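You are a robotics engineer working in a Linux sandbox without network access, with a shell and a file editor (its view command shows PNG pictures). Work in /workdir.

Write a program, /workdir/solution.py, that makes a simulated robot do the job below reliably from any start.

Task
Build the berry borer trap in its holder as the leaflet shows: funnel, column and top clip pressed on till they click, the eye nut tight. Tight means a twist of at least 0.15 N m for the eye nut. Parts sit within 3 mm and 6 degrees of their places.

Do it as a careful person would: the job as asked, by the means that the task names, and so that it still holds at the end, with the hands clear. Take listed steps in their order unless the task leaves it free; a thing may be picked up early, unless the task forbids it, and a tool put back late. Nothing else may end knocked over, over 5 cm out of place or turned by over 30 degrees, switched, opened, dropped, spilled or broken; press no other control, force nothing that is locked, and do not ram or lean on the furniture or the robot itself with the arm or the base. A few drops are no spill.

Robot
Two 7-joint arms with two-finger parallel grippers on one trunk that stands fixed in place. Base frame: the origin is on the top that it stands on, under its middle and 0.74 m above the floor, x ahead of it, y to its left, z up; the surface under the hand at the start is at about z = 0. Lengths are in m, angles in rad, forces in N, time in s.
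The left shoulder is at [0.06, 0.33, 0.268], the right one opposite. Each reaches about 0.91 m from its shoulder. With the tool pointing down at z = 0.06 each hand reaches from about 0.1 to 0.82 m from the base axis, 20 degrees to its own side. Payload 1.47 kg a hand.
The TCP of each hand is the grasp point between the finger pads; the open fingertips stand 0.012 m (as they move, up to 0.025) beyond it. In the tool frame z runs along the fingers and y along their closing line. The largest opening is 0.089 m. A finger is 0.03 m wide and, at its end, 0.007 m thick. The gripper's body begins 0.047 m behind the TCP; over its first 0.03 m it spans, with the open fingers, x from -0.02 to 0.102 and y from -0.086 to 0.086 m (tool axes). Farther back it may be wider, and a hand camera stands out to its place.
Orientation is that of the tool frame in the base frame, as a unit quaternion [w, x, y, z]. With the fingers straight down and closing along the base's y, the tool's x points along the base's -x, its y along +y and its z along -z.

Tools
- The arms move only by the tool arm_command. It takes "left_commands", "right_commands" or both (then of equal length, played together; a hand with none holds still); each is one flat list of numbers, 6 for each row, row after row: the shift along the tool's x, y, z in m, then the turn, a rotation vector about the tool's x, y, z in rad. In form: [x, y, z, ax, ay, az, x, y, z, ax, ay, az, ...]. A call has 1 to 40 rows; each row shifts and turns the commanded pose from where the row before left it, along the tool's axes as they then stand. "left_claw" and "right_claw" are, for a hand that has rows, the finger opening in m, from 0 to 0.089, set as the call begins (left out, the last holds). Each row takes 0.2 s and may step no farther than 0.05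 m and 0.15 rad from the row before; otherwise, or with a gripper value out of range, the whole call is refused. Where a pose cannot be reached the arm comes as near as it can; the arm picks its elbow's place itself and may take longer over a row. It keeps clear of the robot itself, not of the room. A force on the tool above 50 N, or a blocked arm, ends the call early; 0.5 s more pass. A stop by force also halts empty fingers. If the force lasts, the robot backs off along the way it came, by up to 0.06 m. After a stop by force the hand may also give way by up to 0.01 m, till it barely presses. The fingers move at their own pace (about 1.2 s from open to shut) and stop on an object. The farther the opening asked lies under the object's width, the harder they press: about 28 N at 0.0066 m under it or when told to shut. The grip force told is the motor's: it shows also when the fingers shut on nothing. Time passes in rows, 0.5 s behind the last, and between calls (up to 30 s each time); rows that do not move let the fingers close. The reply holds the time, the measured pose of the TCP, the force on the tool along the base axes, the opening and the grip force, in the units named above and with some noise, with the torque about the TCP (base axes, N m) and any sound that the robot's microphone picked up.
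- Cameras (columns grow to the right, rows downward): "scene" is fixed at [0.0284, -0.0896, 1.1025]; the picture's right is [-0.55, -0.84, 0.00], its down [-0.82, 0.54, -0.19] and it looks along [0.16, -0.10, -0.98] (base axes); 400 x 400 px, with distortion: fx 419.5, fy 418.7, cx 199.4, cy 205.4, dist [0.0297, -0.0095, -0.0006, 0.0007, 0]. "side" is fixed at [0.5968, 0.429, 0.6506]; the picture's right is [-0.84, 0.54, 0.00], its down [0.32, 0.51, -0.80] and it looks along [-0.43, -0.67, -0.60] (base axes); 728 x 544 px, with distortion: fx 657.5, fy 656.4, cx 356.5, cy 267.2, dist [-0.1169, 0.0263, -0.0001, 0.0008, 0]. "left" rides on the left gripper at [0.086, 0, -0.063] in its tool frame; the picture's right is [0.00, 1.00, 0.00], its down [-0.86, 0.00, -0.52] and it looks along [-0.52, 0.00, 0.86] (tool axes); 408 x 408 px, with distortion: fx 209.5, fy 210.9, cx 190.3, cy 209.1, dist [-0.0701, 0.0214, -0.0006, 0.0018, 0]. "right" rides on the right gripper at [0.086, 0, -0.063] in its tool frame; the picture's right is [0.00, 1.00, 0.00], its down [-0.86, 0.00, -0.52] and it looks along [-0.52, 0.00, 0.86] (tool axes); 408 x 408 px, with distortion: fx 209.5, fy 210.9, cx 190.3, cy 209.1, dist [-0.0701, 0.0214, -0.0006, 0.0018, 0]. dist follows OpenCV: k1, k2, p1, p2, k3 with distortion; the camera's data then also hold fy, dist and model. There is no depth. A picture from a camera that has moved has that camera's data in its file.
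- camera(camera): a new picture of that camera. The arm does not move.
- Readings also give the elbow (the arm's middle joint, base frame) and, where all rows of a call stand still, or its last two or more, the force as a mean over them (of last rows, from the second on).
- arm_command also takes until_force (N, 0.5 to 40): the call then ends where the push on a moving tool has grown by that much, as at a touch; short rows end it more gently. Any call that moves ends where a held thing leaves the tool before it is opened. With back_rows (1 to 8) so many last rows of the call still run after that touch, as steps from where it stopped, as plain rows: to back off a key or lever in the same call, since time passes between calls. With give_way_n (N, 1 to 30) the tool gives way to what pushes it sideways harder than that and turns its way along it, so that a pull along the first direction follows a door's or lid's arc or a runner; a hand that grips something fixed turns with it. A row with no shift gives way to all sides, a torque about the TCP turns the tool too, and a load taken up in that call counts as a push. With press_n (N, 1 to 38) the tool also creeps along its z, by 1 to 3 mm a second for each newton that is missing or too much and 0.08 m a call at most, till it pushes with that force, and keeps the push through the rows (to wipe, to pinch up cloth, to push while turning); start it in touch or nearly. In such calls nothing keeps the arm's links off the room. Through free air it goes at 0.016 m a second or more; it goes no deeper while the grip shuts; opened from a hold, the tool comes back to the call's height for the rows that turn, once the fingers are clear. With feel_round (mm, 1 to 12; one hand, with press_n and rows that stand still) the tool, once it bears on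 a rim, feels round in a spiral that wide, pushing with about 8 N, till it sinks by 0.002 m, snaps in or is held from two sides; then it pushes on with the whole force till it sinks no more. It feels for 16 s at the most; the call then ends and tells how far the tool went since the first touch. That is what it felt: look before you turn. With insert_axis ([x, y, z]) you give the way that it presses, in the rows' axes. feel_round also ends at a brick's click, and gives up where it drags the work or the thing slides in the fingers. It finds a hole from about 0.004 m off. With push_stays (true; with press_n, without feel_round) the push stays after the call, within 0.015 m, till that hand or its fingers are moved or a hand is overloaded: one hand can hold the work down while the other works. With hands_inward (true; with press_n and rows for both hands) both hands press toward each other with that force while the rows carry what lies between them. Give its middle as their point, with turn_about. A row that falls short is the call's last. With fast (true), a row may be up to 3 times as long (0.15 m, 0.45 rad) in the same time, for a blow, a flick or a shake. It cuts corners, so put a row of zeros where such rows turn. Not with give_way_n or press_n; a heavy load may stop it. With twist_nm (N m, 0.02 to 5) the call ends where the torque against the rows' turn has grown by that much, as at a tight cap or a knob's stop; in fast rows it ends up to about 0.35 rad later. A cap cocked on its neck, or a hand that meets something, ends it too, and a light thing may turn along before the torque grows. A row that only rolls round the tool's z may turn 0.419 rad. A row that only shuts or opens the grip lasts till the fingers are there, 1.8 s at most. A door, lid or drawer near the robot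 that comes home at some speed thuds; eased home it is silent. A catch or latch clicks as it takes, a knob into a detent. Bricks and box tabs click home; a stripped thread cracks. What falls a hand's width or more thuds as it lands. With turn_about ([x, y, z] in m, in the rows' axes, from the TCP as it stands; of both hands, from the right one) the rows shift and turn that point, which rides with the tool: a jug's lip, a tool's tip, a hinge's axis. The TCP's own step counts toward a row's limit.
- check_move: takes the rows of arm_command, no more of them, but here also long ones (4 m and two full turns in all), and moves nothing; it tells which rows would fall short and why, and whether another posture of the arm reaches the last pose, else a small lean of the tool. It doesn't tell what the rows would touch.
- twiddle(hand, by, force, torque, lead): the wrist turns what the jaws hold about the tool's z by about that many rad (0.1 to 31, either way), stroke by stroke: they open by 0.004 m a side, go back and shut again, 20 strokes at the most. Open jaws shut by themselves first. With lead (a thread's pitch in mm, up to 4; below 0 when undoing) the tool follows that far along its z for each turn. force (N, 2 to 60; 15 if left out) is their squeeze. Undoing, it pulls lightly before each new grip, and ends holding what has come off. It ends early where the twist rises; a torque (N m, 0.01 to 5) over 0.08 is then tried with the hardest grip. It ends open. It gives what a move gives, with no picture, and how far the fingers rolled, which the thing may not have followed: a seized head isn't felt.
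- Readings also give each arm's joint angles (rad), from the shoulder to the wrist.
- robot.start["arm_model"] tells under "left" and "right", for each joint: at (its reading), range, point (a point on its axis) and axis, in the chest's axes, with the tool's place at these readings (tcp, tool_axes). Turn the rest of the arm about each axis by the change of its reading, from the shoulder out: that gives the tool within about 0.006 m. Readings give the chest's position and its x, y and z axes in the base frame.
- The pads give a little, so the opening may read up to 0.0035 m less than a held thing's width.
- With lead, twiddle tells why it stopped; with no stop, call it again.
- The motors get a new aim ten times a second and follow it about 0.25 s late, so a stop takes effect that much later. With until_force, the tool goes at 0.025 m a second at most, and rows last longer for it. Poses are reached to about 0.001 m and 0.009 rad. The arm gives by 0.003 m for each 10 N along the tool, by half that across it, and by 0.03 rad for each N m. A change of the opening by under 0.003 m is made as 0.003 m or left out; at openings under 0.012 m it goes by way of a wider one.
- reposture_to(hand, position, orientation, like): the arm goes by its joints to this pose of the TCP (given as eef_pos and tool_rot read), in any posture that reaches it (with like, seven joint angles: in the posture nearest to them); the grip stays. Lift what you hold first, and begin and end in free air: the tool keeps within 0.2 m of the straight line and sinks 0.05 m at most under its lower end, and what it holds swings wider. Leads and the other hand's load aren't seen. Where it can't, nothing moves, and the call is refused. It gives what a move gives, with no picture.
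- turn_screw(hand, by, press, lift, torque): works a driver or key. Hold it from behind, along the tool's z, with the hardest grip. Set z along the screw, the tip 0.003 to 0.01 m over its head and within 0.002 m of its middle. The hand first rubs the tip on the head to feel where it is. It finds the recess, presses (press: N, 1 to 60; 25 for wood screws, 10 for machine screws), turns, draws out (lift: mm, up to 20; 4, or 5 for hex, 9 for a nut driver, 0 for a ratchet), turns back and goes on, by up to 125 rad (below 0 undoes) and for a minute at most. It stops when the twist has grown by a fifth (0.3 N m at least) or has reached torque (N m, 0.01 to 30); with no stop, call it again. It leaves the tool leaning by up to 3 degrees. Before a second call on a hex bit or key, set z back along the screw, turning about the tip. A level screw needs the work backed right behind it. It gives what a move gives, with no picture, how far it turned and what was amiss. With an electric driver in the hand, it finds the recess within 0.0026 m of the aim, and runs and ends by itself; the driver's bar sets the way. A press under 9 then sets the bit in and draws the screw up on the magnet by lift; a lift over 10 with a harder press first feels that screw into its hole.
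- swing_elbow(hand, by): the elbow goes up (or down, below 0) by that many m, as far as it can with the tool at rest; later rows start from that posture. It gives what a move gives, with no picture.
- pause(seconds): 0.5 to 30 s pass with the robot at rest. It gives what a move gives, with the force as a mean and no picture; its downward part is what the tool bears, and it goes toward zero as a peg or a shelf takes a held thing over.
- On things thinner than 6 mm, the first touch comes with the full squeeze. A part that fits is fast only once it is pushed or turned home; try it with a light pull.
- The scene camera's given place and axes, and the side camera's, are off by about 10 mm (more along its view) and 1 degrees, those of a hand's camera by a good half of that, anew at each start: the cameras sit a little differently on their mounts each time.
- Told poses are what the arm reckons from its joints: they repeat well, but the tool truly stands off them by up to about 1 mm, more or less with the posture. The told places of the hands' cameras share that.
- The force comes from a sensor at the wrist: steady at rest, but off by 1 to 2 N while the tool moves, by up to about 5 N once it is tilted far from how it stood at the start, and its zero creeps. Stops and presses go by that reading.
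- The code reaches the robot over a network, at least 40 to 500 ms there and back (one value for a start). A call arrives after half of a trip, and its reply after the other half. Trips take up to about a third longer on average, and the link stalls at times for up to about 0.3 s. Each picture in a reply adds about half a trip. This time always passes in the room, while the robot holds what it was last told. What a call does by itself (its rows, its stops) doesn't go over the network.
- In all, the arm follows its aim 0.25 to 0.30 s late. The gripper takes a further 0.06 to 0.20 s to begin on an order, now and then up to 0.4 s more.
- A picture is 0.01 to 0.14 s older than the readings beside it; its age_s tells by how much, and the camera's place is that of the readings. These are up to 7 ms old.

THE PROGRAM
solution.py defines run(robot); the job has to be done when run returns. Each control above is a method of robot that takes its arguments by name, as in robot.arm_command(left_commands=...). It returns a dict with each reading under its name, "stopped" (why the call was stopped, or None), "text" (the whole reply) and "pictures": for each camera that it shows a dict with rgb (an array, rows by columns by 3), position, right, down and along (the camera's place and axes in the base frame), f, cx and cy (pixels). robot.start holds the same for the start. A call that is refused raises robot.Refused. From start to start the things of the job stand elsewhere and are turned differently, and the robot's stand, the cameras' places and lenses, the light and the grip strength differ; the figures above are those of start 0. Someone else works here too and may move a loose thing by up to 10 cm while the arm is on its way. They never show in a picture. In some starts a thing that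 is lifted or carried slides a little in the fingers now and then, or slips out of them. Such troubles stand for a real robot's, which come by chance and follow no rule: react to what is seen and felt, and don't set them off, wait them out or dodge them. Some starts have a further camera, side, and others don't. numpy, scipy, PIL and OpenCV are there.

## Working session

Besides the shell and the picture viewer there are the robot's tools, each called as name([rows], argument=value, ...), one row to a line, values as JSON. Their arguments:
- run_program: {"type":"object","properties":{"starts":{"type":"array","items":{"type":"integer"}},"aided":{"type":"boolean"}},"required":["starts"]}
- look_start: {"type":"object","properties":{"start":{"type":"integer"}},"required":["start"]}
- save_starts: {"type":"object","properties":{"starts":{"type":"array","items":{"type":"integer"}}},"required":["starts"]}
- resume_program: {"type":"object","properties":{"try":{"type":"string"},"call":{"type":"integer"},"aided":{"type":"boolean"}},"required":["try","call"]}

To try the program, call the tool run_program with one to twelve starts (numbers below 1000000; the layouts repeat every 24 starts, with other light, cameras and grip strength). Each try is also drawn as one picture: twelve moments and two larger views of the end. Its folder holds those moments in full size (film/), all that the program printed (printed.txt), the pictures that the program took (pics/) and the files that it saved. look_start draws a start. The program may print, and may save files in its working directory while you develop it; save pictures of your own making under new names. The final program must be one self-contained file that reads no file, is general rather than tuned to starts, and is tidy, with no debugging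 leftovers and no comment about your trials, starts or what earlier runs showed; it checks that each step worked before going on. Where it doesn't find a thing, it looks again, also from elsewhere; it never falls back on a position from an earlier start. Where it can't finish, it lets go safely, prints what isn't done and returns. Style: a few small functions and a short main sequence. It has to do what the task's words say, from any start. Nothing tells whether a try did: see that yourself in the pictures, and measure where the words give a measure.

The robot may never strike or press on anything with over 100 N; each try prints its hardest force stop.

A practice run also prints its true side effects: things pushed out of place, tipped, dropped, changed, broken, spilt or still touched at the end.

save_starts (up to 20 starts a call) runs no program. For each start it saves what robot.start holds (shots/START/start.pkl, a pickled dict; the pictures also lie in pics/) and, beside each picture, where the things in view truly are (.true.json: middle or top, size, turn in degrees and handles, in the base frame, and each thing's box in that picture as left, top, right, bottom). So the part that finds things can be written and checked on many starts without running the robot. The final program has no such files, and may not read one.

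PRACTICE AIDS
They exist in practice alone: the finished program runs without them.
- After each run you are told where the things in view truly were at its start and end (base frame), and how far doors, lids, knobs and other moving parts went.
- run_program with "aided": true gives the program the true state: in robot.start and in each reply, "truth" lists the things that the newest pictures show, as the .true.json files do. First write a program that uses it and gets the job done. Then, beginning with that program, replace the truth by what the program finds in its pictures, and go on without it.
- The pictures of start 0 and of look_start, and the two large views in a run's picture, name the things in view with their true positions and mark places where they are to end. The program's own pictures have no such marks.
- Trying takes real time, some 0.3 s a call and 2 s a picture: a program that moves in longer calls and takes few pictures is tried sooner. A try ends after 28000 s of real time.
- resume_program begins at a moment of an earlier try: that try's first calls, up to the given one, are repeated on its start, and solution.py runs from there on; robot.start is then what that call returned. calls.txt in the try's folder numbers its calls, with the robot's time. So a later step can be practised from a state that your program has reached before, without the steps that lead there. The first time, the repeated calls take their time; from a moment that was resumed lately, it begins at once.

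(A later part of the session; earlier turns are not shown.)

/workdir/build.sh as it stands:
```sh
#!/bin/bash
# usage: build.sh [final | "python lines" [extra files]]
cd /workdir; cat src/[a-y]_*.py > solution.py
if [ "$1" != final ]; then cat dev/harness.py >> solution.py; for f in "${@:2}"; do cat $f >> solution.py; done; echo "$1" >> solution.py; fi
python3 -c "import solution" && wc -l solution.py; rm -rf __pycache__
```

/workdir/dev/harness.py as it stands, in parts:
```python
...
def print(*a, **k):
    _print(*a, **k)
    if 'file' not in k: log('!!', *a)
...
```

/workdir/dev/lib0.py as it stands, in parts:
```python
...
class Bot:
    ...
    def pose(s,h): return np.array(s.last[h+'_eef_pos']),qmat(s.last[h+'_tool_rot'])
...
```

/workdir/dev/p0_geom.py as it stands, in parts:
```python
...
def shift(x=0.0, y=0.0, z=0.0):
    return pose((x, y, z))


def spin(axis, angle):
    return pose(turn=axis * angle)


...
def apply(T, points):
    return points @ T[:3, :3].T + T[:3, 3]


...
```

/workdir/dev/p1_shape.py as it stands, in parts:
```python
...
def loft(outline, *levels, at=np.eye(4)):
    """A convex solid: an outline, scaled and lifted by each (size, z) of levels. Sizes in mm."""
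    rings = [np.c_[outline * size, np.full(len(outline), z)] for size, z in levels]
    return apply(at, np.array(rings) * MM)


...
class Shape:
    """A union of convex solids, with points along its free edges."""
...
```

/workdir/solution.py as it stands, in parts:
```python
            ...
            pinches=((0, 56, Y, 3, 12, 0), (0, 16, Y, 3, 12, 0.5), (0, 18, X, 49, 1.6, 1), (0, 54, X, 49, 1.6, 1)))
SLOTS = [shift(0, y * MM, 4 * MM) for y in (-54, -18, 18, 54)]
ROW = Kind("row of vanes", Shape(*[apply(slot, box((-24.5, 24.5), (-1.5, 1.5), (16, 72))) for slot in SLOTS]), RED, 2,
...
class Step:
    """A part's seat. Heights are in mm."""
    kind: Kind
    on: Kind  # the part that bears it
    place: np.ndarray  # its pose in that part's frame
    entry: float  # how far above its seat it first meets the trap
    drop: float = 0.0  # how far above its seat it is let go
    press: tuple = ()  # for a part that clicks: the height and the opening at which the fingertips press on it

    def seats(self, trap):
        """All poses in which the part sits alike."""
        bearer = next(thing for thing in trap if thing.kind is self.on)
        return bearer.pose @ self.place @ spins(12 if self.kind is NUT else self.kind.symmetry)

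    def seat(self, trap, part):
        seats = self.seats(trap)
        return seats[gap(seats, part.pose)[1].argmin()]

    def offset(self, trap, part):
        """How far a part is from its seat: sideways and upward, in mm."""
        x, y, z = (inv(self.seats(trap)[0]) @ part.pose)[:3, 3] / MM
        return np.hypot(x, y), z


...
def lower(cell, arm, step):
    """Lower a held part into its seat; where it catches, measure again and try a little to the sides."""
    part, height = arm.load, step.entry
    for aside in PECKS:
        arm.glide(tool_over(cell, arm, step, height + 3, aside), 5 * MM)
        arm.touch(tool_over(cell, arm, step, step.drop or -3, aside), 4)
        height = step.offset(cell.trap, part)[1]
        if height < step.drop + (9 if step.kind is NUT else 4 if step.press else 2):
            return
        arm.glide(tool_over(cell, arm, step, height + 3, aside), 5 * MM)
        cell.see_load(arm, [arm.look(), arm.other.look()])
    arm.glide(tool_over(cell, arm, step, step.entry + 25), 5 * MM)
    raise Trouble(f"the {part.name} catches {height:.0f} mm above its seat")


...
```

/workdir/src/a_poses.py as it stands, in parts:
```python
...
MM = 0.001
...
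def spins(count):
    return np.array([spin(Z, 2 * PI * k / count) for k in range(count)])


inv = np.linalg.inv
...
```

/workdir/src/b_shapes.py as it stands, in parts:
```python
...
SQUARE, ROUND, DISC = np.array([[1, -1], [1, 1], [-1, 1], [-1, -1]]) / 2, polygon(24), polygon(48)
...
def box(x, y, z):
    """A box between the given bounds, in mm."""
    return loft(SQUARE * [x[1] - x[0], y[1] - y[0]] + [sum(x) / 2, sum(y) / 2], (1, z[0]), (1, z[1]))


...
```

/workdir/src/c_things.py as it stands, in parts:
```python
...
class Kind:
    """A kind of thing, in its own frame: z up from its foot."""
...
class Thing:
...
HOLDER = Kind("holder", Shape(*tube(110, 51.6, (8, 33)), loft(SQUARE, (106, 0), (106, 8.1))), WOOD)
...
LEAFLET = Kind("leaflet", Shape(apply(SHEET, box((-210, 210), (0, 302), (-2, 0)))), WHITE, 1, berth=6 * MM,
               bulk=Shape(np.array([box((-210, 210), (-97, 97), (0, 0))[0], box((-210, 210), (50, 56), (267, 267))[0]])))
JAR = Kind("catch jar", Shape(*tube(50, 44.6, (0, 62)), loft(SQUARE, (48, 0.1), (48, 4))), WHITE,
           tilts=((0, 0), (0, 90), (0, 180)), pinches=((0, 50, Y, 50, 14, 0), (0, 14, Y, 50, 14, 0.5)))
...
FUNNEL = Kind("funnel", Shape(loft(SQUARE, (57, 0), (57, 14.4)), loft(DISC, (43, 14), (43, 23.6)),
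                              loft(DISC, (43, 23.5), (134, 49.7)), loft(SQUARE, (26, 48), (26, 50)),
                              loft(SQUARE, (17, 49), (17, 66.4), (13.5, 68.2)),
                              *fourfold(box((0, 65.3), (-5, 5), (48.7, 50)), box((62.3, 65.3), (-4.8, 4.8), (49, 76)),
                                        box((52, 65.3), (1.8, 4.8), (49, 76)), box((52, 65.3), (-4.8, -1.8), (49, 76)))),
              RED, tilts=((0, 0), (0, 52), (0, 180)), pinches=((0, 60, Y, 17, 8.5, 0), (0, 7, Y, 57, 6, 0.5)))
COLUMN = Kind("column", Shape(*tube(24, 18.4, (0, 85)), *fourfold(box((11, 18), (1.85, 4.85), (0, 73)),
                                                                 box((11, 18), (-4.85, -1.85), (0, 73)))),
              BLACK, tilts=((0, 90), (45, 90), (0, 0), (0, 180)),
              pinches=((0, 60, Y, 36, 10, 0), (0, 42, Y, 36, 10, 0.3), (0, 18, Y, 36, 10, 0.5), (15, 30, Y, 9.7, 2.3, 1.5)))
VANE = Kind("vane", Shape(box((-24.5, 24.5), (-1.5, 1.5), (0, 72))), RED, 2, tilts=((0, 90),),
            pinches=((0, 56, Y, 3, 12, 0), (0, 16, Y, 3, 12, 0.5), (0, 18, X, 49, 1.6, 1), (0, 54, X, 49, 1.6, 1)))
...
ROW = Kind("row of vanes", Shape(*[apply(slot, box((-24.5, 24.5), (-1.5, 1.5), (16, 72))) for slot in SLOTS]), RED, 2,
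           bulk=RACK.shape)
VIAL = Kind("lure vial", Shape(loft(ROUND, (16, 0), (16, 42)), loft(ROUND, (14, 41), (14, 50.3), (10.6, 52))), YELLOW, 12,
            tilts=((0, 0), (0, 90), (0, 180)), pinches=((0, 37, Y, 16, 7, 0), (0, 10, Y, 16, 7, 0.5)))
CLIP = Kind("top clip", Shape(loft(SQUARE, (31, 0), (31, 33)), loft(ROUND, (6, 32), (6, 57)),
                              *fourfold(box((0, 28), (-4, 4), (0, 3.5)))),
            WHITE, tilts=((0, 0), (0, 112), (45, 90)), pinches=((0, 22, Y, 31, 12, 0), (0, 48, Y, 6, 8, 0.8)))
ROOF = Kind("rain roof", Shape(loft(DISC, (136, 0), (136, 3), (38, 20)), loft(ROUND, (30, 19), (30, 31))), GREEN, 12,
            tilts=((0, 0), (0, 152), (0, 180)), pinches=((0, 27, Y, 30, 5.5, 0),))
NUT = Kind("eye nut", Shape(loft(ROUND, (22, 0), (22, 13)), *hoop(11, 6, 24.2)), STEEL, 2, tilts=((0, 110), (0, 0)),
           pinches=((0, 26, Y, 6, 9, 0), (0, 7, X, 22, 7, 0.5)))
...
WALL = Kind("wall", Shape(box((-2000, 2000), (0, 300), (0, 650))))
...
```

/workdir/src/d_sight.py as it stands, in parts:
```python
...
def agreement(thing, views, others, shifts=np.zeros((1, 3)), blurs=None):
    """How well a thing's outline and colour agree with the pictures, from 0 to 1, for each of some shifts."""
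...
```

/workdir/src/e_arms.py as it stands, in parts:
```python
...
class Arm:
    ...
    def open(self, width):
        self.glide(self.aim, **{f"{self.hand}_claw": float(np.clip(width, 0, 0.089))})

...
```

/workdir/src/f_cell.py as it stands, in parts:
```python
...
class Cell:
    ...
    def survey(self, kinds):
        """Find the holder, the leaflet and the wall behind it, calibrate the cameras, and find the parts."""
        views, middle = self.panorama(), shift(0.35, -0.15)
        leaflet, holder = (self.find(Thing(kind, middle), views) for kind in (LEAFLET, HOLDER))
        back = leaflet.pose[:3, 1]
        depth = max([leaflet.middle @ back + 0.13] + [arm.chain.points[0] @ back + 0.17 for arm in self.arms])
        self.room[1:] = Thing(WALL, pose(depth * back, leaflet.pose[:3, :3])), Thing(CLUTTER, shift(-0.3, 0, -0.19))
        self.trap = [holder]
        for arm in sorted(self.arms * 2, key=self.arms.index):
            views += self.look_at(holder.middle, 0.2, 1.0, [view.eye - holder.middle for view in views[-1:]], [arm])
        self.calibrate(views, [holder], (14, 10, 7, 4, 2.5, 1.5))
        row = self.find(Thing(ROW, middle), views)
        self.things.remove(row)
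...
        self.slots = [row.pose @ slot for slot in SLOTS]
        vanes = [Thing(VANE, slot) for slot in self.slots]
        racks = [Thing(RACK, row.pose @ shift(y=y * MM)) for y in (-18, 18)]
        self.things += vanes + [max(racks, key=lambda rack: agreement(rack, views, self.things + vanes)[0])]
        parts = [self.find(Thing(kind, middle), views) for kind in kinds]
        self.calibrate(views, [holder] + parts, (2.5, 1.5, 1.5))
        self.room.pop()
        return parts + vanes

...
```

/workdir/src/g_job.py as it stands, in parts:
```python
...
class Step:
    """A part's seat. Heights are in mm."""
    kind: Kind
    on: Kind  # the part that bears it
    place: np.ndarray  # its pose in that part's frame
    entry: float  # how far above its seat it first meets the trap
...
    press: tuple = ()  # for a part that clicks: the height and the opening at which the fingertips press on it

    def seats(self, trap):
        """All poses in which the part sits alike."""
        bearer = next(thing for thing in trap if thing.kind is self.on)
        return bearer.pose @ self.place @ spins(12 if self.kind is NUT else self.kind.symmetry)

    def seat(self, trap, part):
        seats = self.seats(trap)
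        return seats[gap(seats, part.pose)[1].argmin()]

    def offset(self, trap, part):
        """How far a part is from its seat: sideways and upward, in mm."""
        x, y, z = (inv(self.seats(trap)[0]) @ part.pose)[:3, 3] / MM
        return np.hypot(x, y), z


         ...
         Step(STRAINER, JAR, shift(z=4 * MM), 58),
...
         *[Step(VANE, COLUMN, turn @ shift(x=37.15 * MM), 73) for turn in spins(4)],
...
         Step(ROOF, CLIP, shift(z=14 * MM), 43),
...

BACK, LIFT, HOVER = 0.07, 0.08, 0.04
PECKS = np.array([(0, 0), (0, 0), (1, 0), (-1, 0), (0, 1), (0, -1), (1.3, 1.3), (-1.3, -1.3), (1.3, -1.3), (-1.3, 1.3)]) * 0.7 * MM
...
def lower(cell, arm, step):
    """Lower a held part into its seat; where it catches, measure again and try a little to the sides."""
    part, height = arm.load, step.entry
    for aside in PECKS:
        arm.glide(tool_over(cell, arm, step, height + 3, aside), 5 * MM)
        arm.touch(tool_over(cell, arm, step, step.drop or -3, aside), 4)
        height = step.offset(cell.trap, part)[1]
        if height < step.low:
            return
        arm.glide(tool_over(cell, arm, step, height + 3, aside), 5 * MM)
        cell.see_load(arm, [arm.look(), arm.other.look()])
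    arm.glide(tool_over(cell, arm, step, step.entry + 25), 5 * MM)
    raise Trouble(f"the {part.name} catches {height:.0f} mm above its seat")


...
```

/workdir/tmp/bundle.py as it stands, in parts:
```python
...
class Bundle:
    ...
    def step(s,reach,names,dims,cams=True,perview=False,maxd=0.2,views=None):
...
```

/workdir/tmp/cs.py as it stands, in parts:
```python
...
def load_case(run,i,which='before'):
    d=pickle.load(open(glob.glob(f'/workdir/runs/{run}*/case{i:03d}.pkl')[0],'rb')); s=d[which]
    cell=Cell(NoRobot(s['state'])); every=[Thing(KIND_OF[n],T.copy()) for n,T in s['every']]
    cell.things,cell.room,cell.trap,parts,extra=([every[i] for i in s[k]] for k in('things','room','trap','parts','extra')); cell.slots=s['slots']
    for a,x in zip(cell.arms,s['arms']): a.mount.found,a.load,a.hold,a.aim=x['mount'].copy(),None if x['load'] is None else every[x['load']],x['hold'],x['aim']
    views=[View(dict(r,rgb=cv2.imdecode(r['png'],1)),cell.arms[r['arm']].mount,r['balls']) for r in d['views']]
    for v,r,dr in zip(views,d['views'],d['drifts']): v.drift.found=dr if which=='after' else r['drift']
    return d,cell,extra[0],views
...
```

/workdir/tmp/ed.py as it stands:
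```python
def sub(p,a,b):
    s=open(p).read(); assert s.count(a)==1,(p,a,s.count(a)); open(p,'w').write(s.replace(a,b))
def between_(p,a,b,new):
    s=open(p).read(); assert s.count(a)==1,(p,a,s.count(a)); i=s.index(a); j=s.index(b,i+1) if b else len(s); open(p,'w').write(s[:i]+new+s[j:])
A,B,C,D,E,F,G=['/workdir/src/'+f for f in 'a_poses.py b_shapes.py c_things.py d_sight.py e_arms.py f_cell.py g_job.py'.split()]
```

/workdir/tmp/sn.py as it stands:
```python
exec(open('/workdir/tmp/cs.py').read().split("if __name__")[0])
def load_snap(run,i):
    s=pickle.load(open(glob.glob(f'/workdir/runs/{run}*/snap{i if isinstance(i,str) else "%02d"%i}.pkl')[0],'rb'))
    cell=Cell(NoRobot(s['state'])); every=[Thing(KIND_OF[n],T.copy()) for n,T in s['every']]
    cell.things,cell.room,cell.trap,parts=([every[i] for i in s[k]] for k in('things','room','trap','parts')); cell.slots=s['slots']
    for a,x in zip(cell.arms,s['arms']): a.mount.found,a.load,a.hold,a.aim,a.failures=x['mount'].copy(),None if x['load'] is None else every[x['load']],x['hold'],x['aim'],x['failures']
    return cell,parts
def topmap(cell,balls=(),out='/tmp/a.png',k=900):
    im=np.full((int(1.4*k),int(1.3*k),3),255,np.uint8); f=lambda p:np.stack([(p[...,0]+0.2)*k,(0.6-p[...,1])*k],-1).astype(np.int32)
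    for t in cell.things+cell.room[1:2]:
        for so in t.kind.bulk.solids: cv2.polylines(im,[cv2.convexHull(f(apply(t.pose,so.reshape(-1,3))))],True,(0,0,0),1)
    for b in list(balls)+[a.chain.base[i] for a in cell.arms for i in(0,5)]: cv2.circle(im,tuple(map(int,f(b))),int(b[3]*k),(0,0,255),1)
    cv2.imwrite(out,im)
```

View /tmp/b.png

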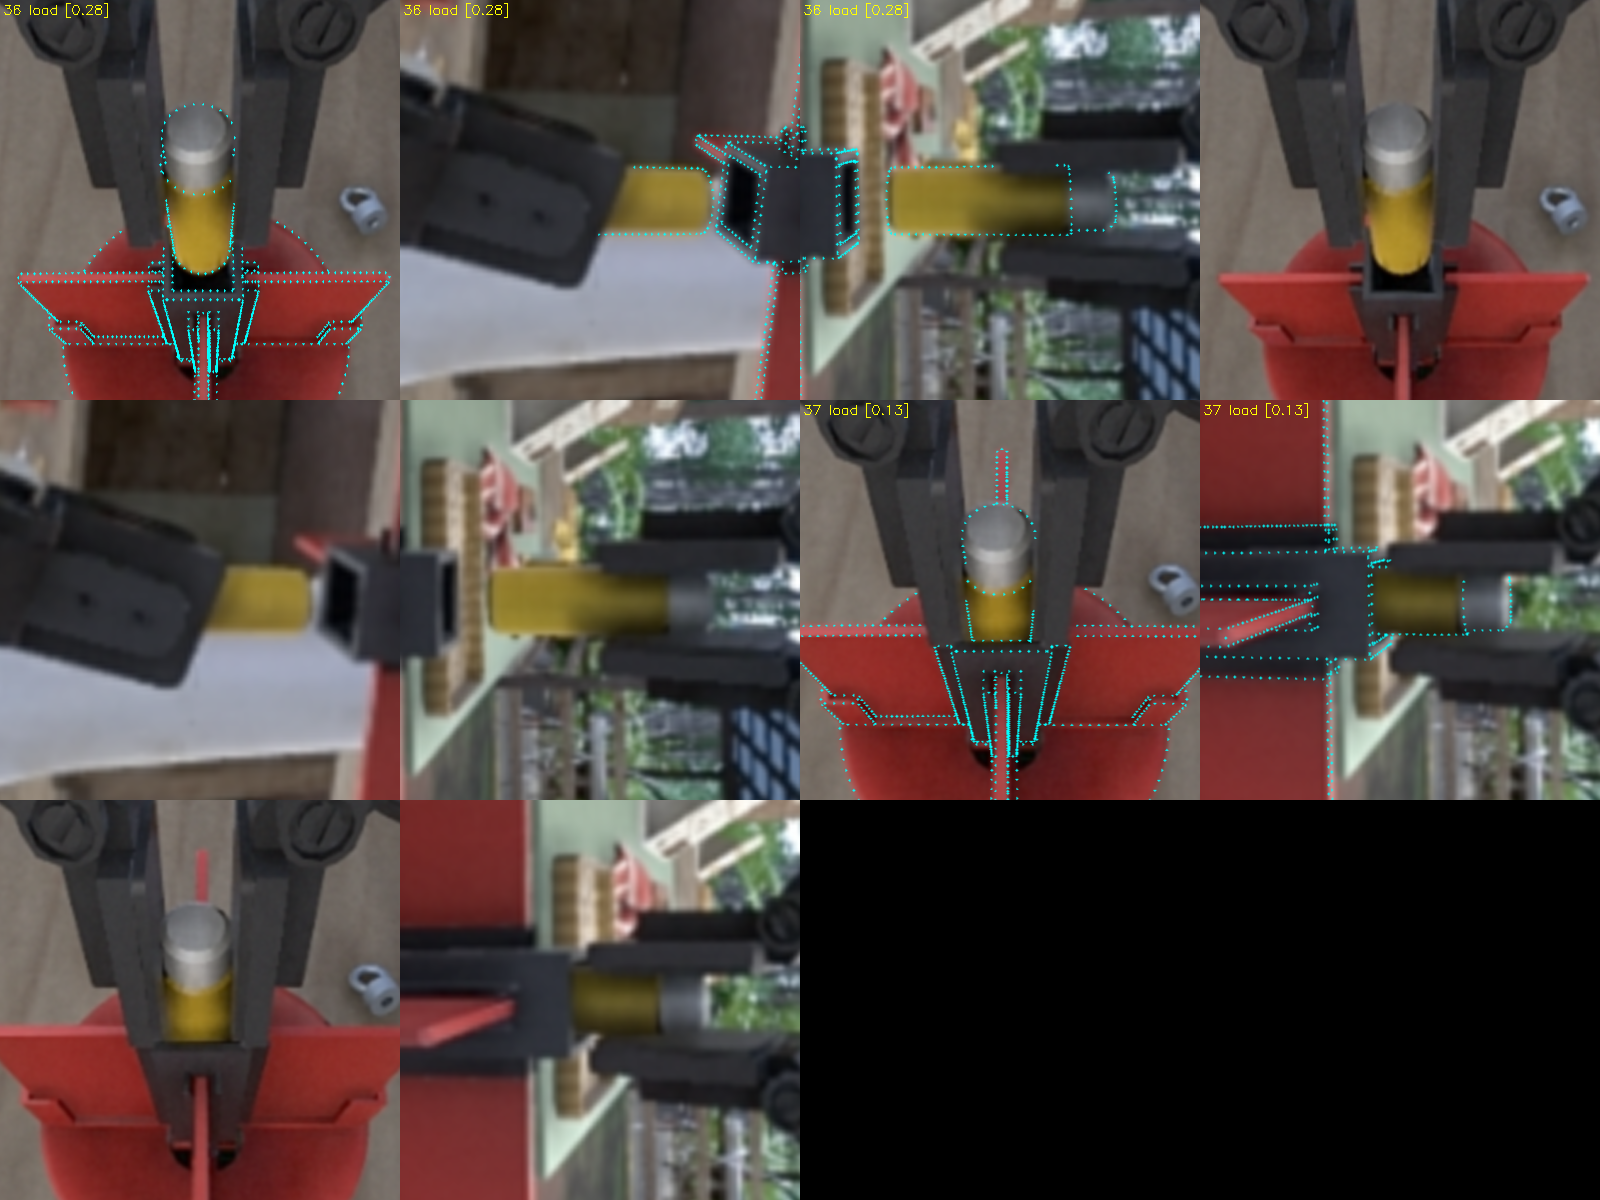

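View /tmp/a.png

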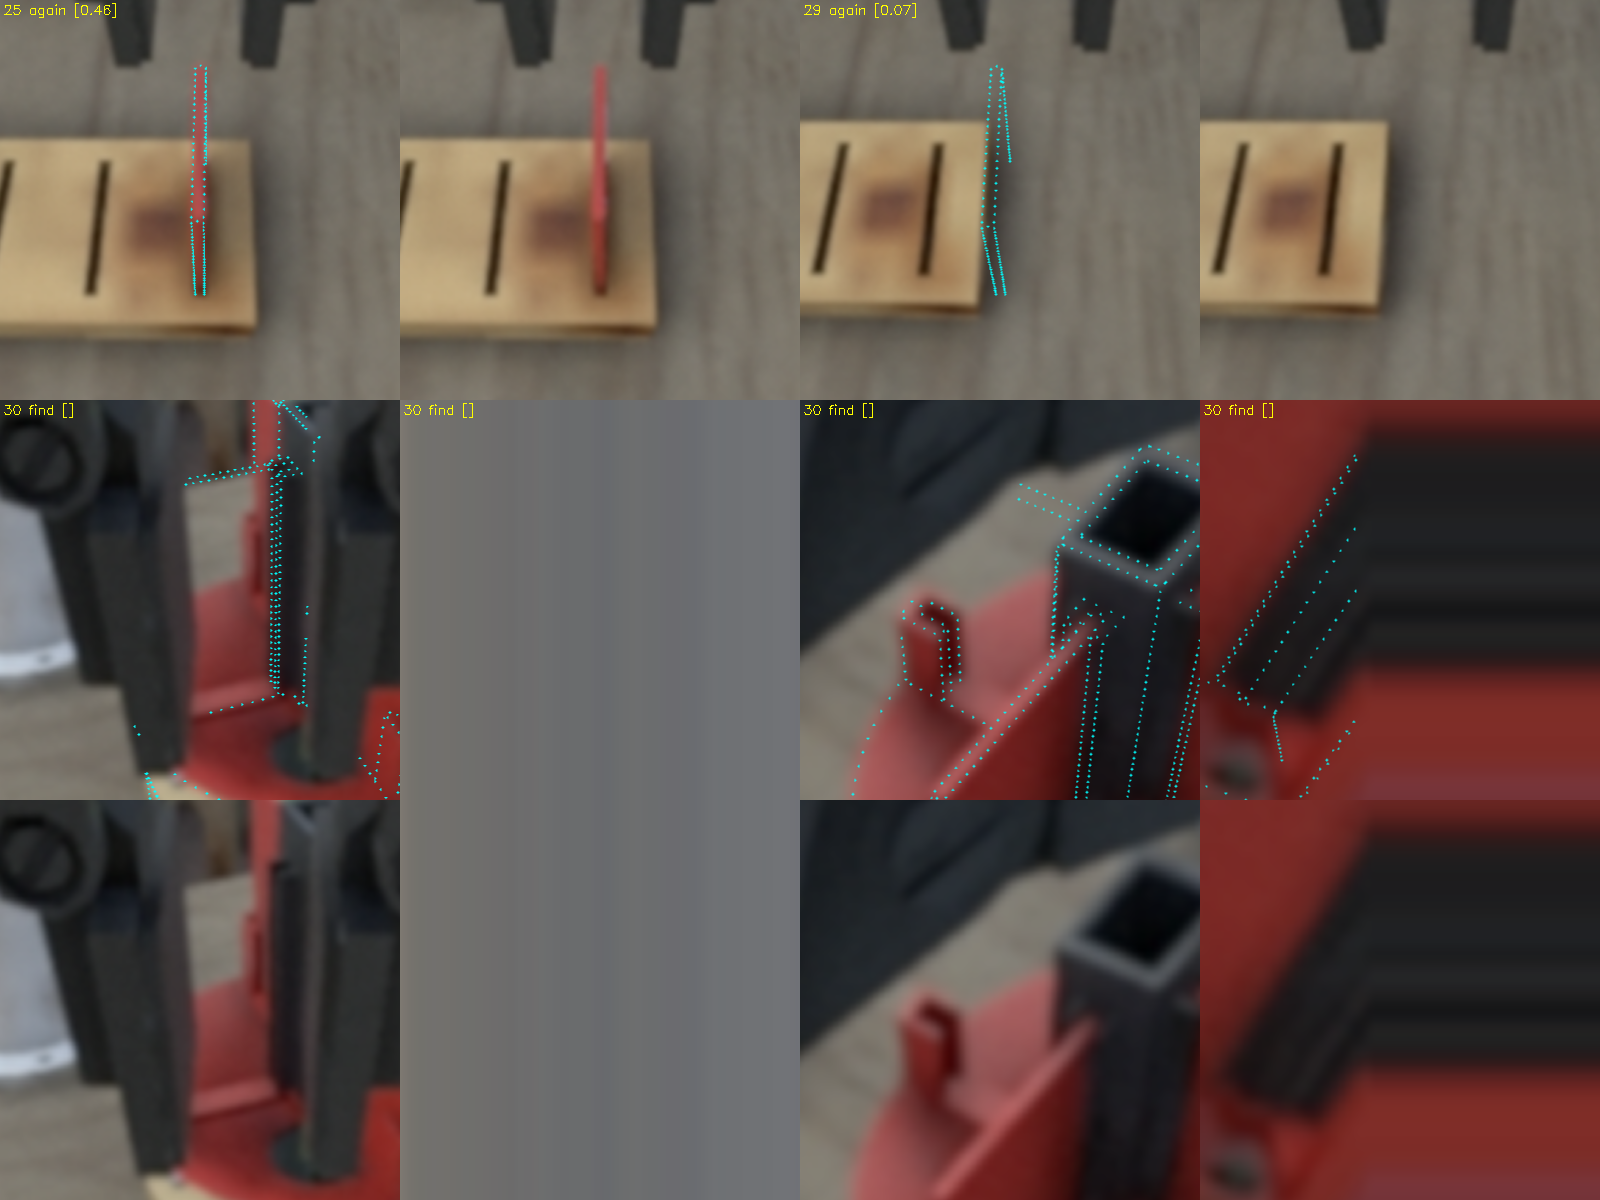

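```bash
cd /workdir && cat > /tmp/e.py <<'EOF'
exec(open('/workdir/tmp/ed.py').read())
between_(C,'MAST = Kind(',None,'''MAST = Kind("camera mast", Shape(loft(ROUND, (104, 0), (104, 50), (70, 88)), box((-118, 55), (-27, 27), (82, 108)),
                                 apply(shift(-0.02, 0, 0.1) @ spin(Y, -0.38), box((-25, 25), (-22, 22), (0, 900)))),
            berth=6 * MM)
''')
sub(G,'''    drop: float = 0.0  # how far above its seat it is let go
''','''    low: float = 2.0  # how far above its seat it may stop and yet be let go
    drop: float = 0.0  # how far above its seat the fingers can go no farther
''')
between_(G,'         Step(FUNNEL, JAR','BACK, LIFT','''         Step(FUNNEL, JAR, shift(z=52 * MM), 10, 4, press=(68.2, 0)),
         Step(COLUMN, FUNNEL, shift(z=50 * MM), 18.2, 4, press=(85, 10)),
         *[Step(VANE, COLUMN, turn @ shift(x=37.15 * MM), 73) for turn in spins(4)],
         Step(VIAL, COLUMN, shift(z=47 * MM), 38, 20, drop=10),
         Step(CLIP, COLUMN, shift(z=73 * MM), 12, 4, press=(33, 10)),
         Step(ROOF, CLIP, shift(z=14 * MM), 43),
         Step(NUT, CLIP, shift(z=45 * MM), 12, 9)]

''')
sub(G,'height < step.drop + (9 if step.kind is NUT else 4 if step.press else 2)','height < step.low')
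sub(F,'''        self.things.remove(row)
''','''        self.things.remove(row)
        along = np.arange(-2, 3)[:, None] * SLOT_PITCH * row.pose[:3, 1]
        row.pose = pose(along[agreement(row, views, self.things, along).argmax()]) @ row.pose
''')
sub(C,'SLOTS = [shift(0, y * MM, 4 * MM) for y in (-54, -18, 18, 54)]','SLOT_PITCH = 36 * MM\nSLOTS = [shift(0, (k - 1.5) * SLOT_PITCH, 4 * MM) for k in range(4)]')
EOF
python3 /tmp/e.py; export OMP_NUM_THREADS=1 OPENBLAS_NUM_THREADS=1; cat > /tmp/q.py <<'EOF'
exec(open('/workdir/tmp/sn.py').read())
for run in ('022_start5','022_start3','020_start1'):
    d,cell,part,views=load_case(run,0,'after')
    row=Thing(ROW,cell.slots[0]@inv(SLOTS[0])); others=[t for t in cell.things if t.kind in (MAST,LEAFLET,HOLDER)]
    along=np.arange(-2,3)[:,None]*SLOT_PITCH*row.pose[:3,1]
    print(agreement(row,views,others,along))
EOF
python3 /tmp/q.py; ./build.sh "DEV['stop']=11; DEV['resume']=('022_start3',8)"
```

```text
[0.1399 0.311  0.3091 0.1687 0.0826]
[0.1744 0.2844 0.4121 0.2378 0.1302]
[0.1501 0.2855 0.4338 0.2613 0.1206]
1586 solution.py
```

resume_program(try="022_start3", call=245)

```text
start 3: the program ran to its end; ended at 1264 s after 675 calls; force stops 0; side effects: none; picture: runs/023_start3/film.png
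truly, at the start (base frame, m): catch jar middle [0.135, 0.021, 0.031], turned -76.0 degrees; lift strainer middle [0.46, 0.141, 0.039], turned -175.0 degrees; trap vane middle [0.326, -0.395, 0.04], turned -85.0 degrees; trap vane middle [0.362, -0.392, 0.04], turned -85.0 degrees; trap vane middle [0.398, -0.389, 0.04], turned -85.0 degrees; trap vane middle [0.434, -0.386, 0.04], turned -85.0 degrees; lure vial middle [0.434, -0.115, 0.026], turned 143.0 degrees; rain roof middle [0.359, -0.606, 0.016], turned 24.0 degrees; trap funnel middle [0.29, 0.083, 0.038], turned 123.0 degrees; slotted column middle [0.281, -0.335, 0.018], turned -177.0 degrees; top clip middle [0.19, -0.444, 0.029], turned -45.0 degrees; eye nut middle [0.42, -0.047, 0.008], turned -158.0 degrees; leaflet middle [0.605, -0.26, 0.133], turned -89.0 degrees
truly, at the end (base frame, m): catch jar middle [0.32, -0.181, 0.039], turned -85.0 degrees; lift strainer middle [0.32, -0.18, 0.051], turned -176.0 degrees; trap vane middle [0.324, -0.217, 0.146], turned -84.0 degrees; trap vane middle [0.284, -0.184, 0.146], turned 5.0 degrees; trap vane middle [0.317, -0.143, 0.146], turned -85.0 degrees; trap vane middle [0.358, -0.177, 0.146], turned 5.0 degrees; lure vial middle [0.321, -0.18, 0.184], turned 116.0 degrees; rain roof middle [0.247, 0.05, 0.016], turned 143.0 degrees; trap funnel middle [0.32, -0.181, 0.098], turned 95.0 degrees; slotted column middle [0.32, -0.181, 0.153], turned 96.0 degrees; top clip middle [0.32, -0.181, 0.214], turned -85.0 degrees; eye nut middle [0.42, -0.047, 0.008], turned -158.0 degrees
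the rain roof catches 6 mm above its seat
the rain roof catches 6 mm above its seat
the rain roof catches 4 mm above its seat
the rain roof catches 4 mm above its seat
the rain roof catches 4 mm above its seat
the rain roof catches 4 mm above its seat
the rain roof catches 4 mm above its seat
the rain roof catches 4 mm above its seat
the rain roof catches 4 mm above its seat
the rain roof catches 4 mm above its seat
Stopped: the rain roof could not be handled. Not done: rain roof, eye nut.
```

```bash
cd /workdir; export OMP_NUM_THREADS=1 OPENBLAS_NUM_THREADS=1; grep -v camera runs/023_start3/trace.txt | sed -n 16,88p | cut -c1-190
```

```text
263 repost L present>watch>look_at>go  t472 p[373.7, -88.7, 243.1] w88.6 F[-0.3, 0.3, 1.1] 
   CASE 3 load lure vial: True ratings [0.28] moved [0.4, 0.2, 0.1] turned [-0.6, -0.2, -0.0] cpu 0.9
265 arm_co R lower {'rows': '2:[0.4, 0.2, 7.0][0.0, -0.6, -0.0]'} t474 p[319.4, -179.8, 251.9] w15.8 F[0.0, 1.3, -0.5] 
266 arm_co R lower>touch {'until_force': 4, 'rows': '21:[0.2, 0.2, 31.0][0.0, -0.0, 0.0]'} t479 p[319.4, -179.6, 220.4] w15.8 F[0.0, 1.3, 0.9] 
267 arm_co R release>open {'right_claw': 0.0298} t480 p[319.4, -179.6, 220.3] w29.5 F[0.1, 1.3, 0.2] 
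268 arm_co R release>move {'rows': '2:[0.0, 0.0, -50.0][0.0, 0.0, 0.0]'} t481 p[319.4, -179.8, 270.2] w29.5 F[0.0, 0.9, 0.4] 
   CASE 4 seated lure vial: True ratings [0.21] moved [-0.8, -0.7, -8.3] turned [0.2, 0.1, -0.1] cpu 0.3
== STEP 9 top clip after call 270 clock 481 cpu 4
271 repost R pick>go  t486 p[204.8, -459.7, 102.0] w29.5 F[-0.2, 1.4, 0.1] 
272 arm_co R pick>open {'right_claw': 0.045} t487 p[204.9, -459.6, 102.0] w44.6 F[-0.1, 1.3, 0.1] 
   CASE 5 again top clip: True ratings [0.45] moved [-0.4, 0.1, -0.1] turned [0.0, 0.1, -0.1] cpu 0.1
274 arm_co R pick>grasp>move {'rows': '1:[-0.2, 0.0, 14.2][-0.0, -0.1, 0.1]'} t488 p[202.6, -456.5, 87.9] w44.6 F[0.0, 1.2, -0.1] 
275 arm_co R pick>grasp>touch {'until_force': 6, 'rows': '12:[-0.0, 0.1, 55.9][-0.0, -0.0, 0.0]'} t491 p[191.8, -446.5, 34.0] w44.6 F[0.2, 1.3, 0.0] 
276 arm_co R pick>grasp>open {'right_claw': 0.0} t493 p[191.8, -446.5, 34.0] w31.0 F[0.3, 1.2, 0.1] 
277 arm_co R pick {'rows': '4:[-20.7, 0.0, -77.3][0.0, 0.0, 0.0]'} t494 p[192.0, -446.3, 113.7] w31.0 F[0.2, 1.2, -0.1] 
278 repost R present>go  t497 p[319.3, -183.6, 319.5] w31.0 F[0.0, 1.6, -0.3] 
279 repost R present>go  t498 p[320.2, -183.5, 269.5] w31.0 F[0.2, 1.4, -0.1] 
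281 repost L present>watch>look_at>go  t503 p[382.1, -94.5, 243.3] w88.6 F[-1.1, 0.4, 1.1] 
   CASE 6 load top clip: True ratings [0.41] moved [-0.3, -0.8, -0.4] turned [-0.1, 2.1, -0.1] cpu 0.6
283 arm_co R present>move {'rows': '2:[6.4, 0.4, 28.9][0.1, 2.2, 0.2]'} t505 p[319.0, -183.0, 239.7] w31.0 F[0.0, 1.4, -0.5] 
286 repost L present>watch>look_at>go  t510 p[373.8, -88.9, 243.0] w88.6 F[-0.3, 0.6, 1.0] 
   CASE 7 load top clip: True ratings [0.41] moved [-0.0, -0.2, 0.0] turned [-0.0, -0.1, 0.1] cpu 1.0
288 arm_co R lower {'rows': '2:[1.2, -0.2, 6.6][-0.0, -0.2, 0.1]'} t513 p[319.0, -182.1, 232.9] w31.0 F[-0.2, 1.3, -0.4] 
289 arm_co R lower>touch {'until_force': 4, 'rows': '12:[4.1, -0.1, 17.5][0.0, -0.1, -0.0]'} t516 p[319.1, -182.1, 221.3] w31.0 F[-0.3, 1.2, 0.7] stopped in row 11 (right hand): FORCE
290 arm_co R release>open {'right_claw': 0.045} t517 p[319.1, -182.1, 221.2] w45.4 F[-0.3, 1.5, -0.2] 
291 arm_co R release>move {'rows': '3:[0.0, 0.0, -50.0][0.0, 0.0, 0.0]'} t518 p[320.1, -193.7, 270.2] w45.4 F[-0.1, 1.7, -0.3] 
292 repost R press_home>bring_a_hand>go  t519 p[320.3, -193.8, 320.2] w45.4 F[-0.5, 1.3, -0.6] 
293 repost R press_home>bring_a_hand>go  t521 p[319.6, -180.1, 319.6] w45.4 F[-0.2, 1.2, 0.1] 
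294 repost R press_home>bring_a_hand>go  t522 p[318.8, -180.2, 268.9] w45.4 F[-0.1, 1.5, -0.1] 
295 arm_co R press_home>bring_a_hand>open {'right_claw': 0.01} t523 p[318.8, -179.8, 269.0] w10.1 F[0.0, 1.5, -0.2] 
296 arm_co R press_home>touch {'until_force': 4, 'rows': '22:[-0.2, -0.0, 31.8][0.0, -0.0, 0.0]'} t528 p[319.2, -179.7, 244.7] w10.1 F[-0.5, 1.2, 1.2] stopped in row 21 (right hand): FORCE
297 arm_co R press_home {'press_n': 38, 'rows': '12:[0.0, 0.0, 0.0][0.0, 0.0, 0.0]'} t531 p[322.7, -177.8, 243.2] w10.8 F[-6.4, -1.8, 37.6] heard: snap
298 arm_co R press_home>move {'rows': '2:[0.4, 0.5, -49.6][0.0, 0.0, 0.1]'} t532 p[318.7, -180.8, 272.4] w10.1 F[0.0, 1.4, 0.0] 
299 arm_co R press_home>move {'rows': '1:[-0.8, -0.2, -21.9][-0.0, 0.1, -0.0]'} t533 p[318.3, -179.7, 293.4] w10.1 F[0.3, 1.5, -0.4] 
   CASE 8 seated top clip: True ratings [0.52] moved [1.1, 0.2, -1.6] turned [0.0, 0.3, 0.0] cpu 0.4
== STEP 10 rain roof after call 301 clock 533 cpu 8
302 repost R pick>go  t537 p[509.5, -526.2, 233.6] w10.1 F[0.1, 1.6, -0.2] 
303 repost R pick>go  t539 p[360.4, -607.5, 116.8] w10.1 F[-0.2, 1.2, 0.1] 
304 arm_co R pick>open {'right_claw': 0.044} t542 p[359.4, -607.7, 115.8] w43.9 F[0.2, 1.2, 0.1] 
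   CASE 9 again rain roof: True ratings [0.61] moved [-0.2, 1.3, -0.0] turned [-0.1, 0.1, 9.5] cpu 0.1
306 arm_co R pick>grasp>move {'rows': '2:[0.2, 1.5, 13.7][0.3, 0.3, -9.5]'} t543 p[358.0, -606.3, 102.3] w43.9 F[0.0, 1.1, -0.4] 
307 arm_co R pick>grasp>touch {'until_force': 6, 'rows': '12:[-0.3, -0.0, 56.1][-0.1, -0.1, 0.0]'} t546 p[358.1, -606.4, 45.6] w43.9 F[0.1, 1.5, 0.4] 
308 arm_co R pick>grasp>open {'right_claw': 0.0} t547 p[358.0, -606.4, 45.6] w29.9 F[0.1, 1.5, 0.4] 
309 arm_co R pick {'rows': '4:[0.3, 0.1, -80.0][0.0, 0.0, 0.0]'} t549 p[357.9, -606.2, 126.4] w29.9 F[-0.3, 1.2, -0.4] 
310 repost L present>go_to_any>make_room>retire>go  t552 p[272.3, 542.3, 349.6] w88.6 F[-0.1, -0.1, 0.1] 
311 repost R present>go  t553 p[333.2, -273.5, 360.1] w29.9 F[0.0, 1.6, -0.6] 
312 repost R present>go  t554 p[320.4, -178.7, 326.2] w29.9 F[-0.2, 1.3, -0.6] 
314 repost L present>watch>look_at>go  t558 p[423.1, -76.9, 306.9] w88.6 F[-1.1, 0.6, 0.9] 
   CASE 10 load rain roof: True ratings [0.6] moved [-0.1, 0.7, 0.6] turned [0.1, -0.4, 0.1] cpu 0.7
316 arm_co R present>move {'rows': '2:[1.2, -0.3, 30.4][0.1, 0.3, 0.1]'} t560 p[320.6, -180.7, 296.0] w29.9 F[-0.1, 1.4, -0.3] 
319 repost L present>watch>look_at>go  t566 p[375.1, -88.7, 288.9] w88.6 F[-0.2, 0.3, 0.9] 
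   CASE 11 load rain roof: True ratings [0.62] moved [-0.3, -0.0, -0.1] turned [-0.0, -0.0, 0.2] cpu 1.1
321 arm_co R lower {'rows': '2:[0.1, 0.6, 6.6][0.2, 0.0, 0.3]'} t568 p[319.5, -180.7, 289.2] w29.9 F[0.0, 1.1, -0.9] 
322 arm_co R lower>touch {'until_force': 4, 'rows': '33:[-0.3, -0.0, 48.9][-0.1, 0.0, -0.1]'} t574 p[320.1, -181.0, 248.8] w29.9 F[0.0, 1.5, 0.8] stopped in row 30 (right hand): FORCE
323 arm_co R lower {'rows': '1:[-0.2, 0.0, -3.0][-0.2, 0.1, -0.3]'} t575 p[319.8, -181.2, 251.9] w29.9 F[0.1, 1.4, -0.4] 
   CASE 12 load rain roof: True ratings [0.59] moved [0.4, 0.1, -0.1] turned [0.0, 0.0, 0.1] cpu 0.7
326 arm_co R lower {'rows': '1:[-1.1, -0.1, -0.1][0.1, 0.3, 0.0]'} t577 p[319.9, -179.9, 251.4] w29.9 F[0.0, 1.1, -0.5] 
327 arm_co R lower>touch {'until_force': 4, 'rows': '8:[-0.1, 0.0, 11.3][0.1, -0.0, 0.1]'} t579 p[320.5, -179.4, 249.0] w29.9 F[-0.3, 1.5, 0.5] stopped in row 6 (right hand): FORCE
328 arm_co R lower {'rows': '1:[0.4, 0.6, -3.0][0.3, -0.1, 0.3]'} t580 p[319.2, -180.6, 252.1] w29.9 F[-0.1, 1.2, -0.4] 
   CASE 13 load rain roof: True ratings [0.58] moved [-0.0, -0.0, 0.0] turned [-0.1, -0.0, 0.1] cpu 0.7
331 arm_co R lower {'rows': '1:[-1.3, -0.4, -0.0][-0.2, 0.1, 0.1]'} t582 p[319.4, -179.6, 251.5] w29.9 F[0.1, 1.3, -0.3] 
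332 arm_co R lower>touch {'until_force': 4, 'rows': '8:[-0.3, -0.2, 11.3][-0.1, 0.0, 0.0]'} t584 p[319.9, -179.3, 249.2] w29.9 F[-0.2, 1.2, 0.2] stopped in row 5 (right hand): FORCE
333 arm_co R lower {'rows': '1:[-0.5, -0.2, -3.0][-0.4, 0.0, 0.0]'} t584 p[319.4, -178.2, 251.7] w29.9 F[0.3, 1.1, -0.8] 
   CASE 14 load rain roof: True ratings [0.58] moved [-0.0, 0.1, 0.3] turned [0.1, -0.0, 0.1] cpu 0.7
336 arm_co R lower {'rows': '1:[0.1, -0.1, 0.0][0.2, 0.4, -0.0]'} t586 p[319.5, -178.1, 251.7] w29.9 F[-0.2, 1.0, -0.8] 
337 arm_co R lower>touch {'until_force': 4, 'rows': '8:[0.1, -0.1, 11.6][0.1, -0.0, -0.0]'} t588 p[320.1, -178.7, 249.1] w29.9 F[-0.3, 1.1, 0.6] stopped in row 6 (right hand): FORCE
338 arm_co R lower {'rows': '1:[0.1, 0.1, -3.0][0.3, -0.1, -0.1]'} t589 p[319.9, -178.7, 252.1] w29.9 F[0.0, 1.2, -0.6] 
   CASE 15 load rain roof: True ratings [0.58] moved [-0.0, -0.0, -0.2] turned [0.0, -0.1, 0.0] cpu 0.7
341 arm_co R lower {'rows': '1:[0.2, 0.6, -0.1][-0.1, -0.1, -0.0]'} t591 p[319.1, -178.8, 252.0] w29.9 F[0.3, 1.2, -0.5] 
342 arm_co R lower>touch {'until_force': 4, 'rows': '8:[-0.1, -0.0, 11.7][-0.1, -0.1, 0.0]'} t593 p[319.4, -178.3, 249.0] w29.9 F[0.1, 1.1, 0.6] stopped in row 5 (right hand): FORCE
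343 arm_co R lower {'rows': '1:[0.7, 0.0, -3.0][-0.2, -0.2, -0.0]'} t594 p[319.3, -180.0, 252.2] w29.9 F[0.1, 1.7, -0.4] 
   CASE 16 load rain roof: True ratings [0.59] moved [-0.0, -0.1, 0.0] turned [-0.2, -0.0, 0.0] cpu 0.7
346 arm_co R lower {'rows': '1:[-0.3, -1.4, 0.2][-0.1, 0.1, 0.0]'} t596 p[320.3, -178.7, 251.7] w29.9 F[-0.1, 1.6, -0.1] 
```

```bash
cd /workdir && export OMP_NUM_THREADS=1 OPENBLAS_NUM_THREADS=1; python3 tmp/cs.py 023_start3 8 11 12 raw; ls; ls tmp dev
```

```text
build.sh
dev
old
pics
runs
shots
solution.py
src
start0
tmp
dev:
collect1.py
ex1.py
ex2.py
ex3.py
ex4.py
exlib.py
harness.py
holders.pkl
kin1.py
lib0.py
mock.py
models.py
p0_geom.py
p1_shape.py
st1.py
st12.py
st2.py
st3.py
st4.py
st5.py
truth.py
view0.py

tmp:
a.png
b.png
b0.pkl
base.py
base2.py
bundle.py
c.png
col.py
cs.py
ed.py
hold.py
m.py
mockall.sh
mont.py
pan.py
scene_a.png
scene_b.png
sheet.py
sn.py
sv.py
t.py
t1.py
t2.py
t3.py
t4.py
t5.py
t6.py
t7.py
truth0.pkl
```

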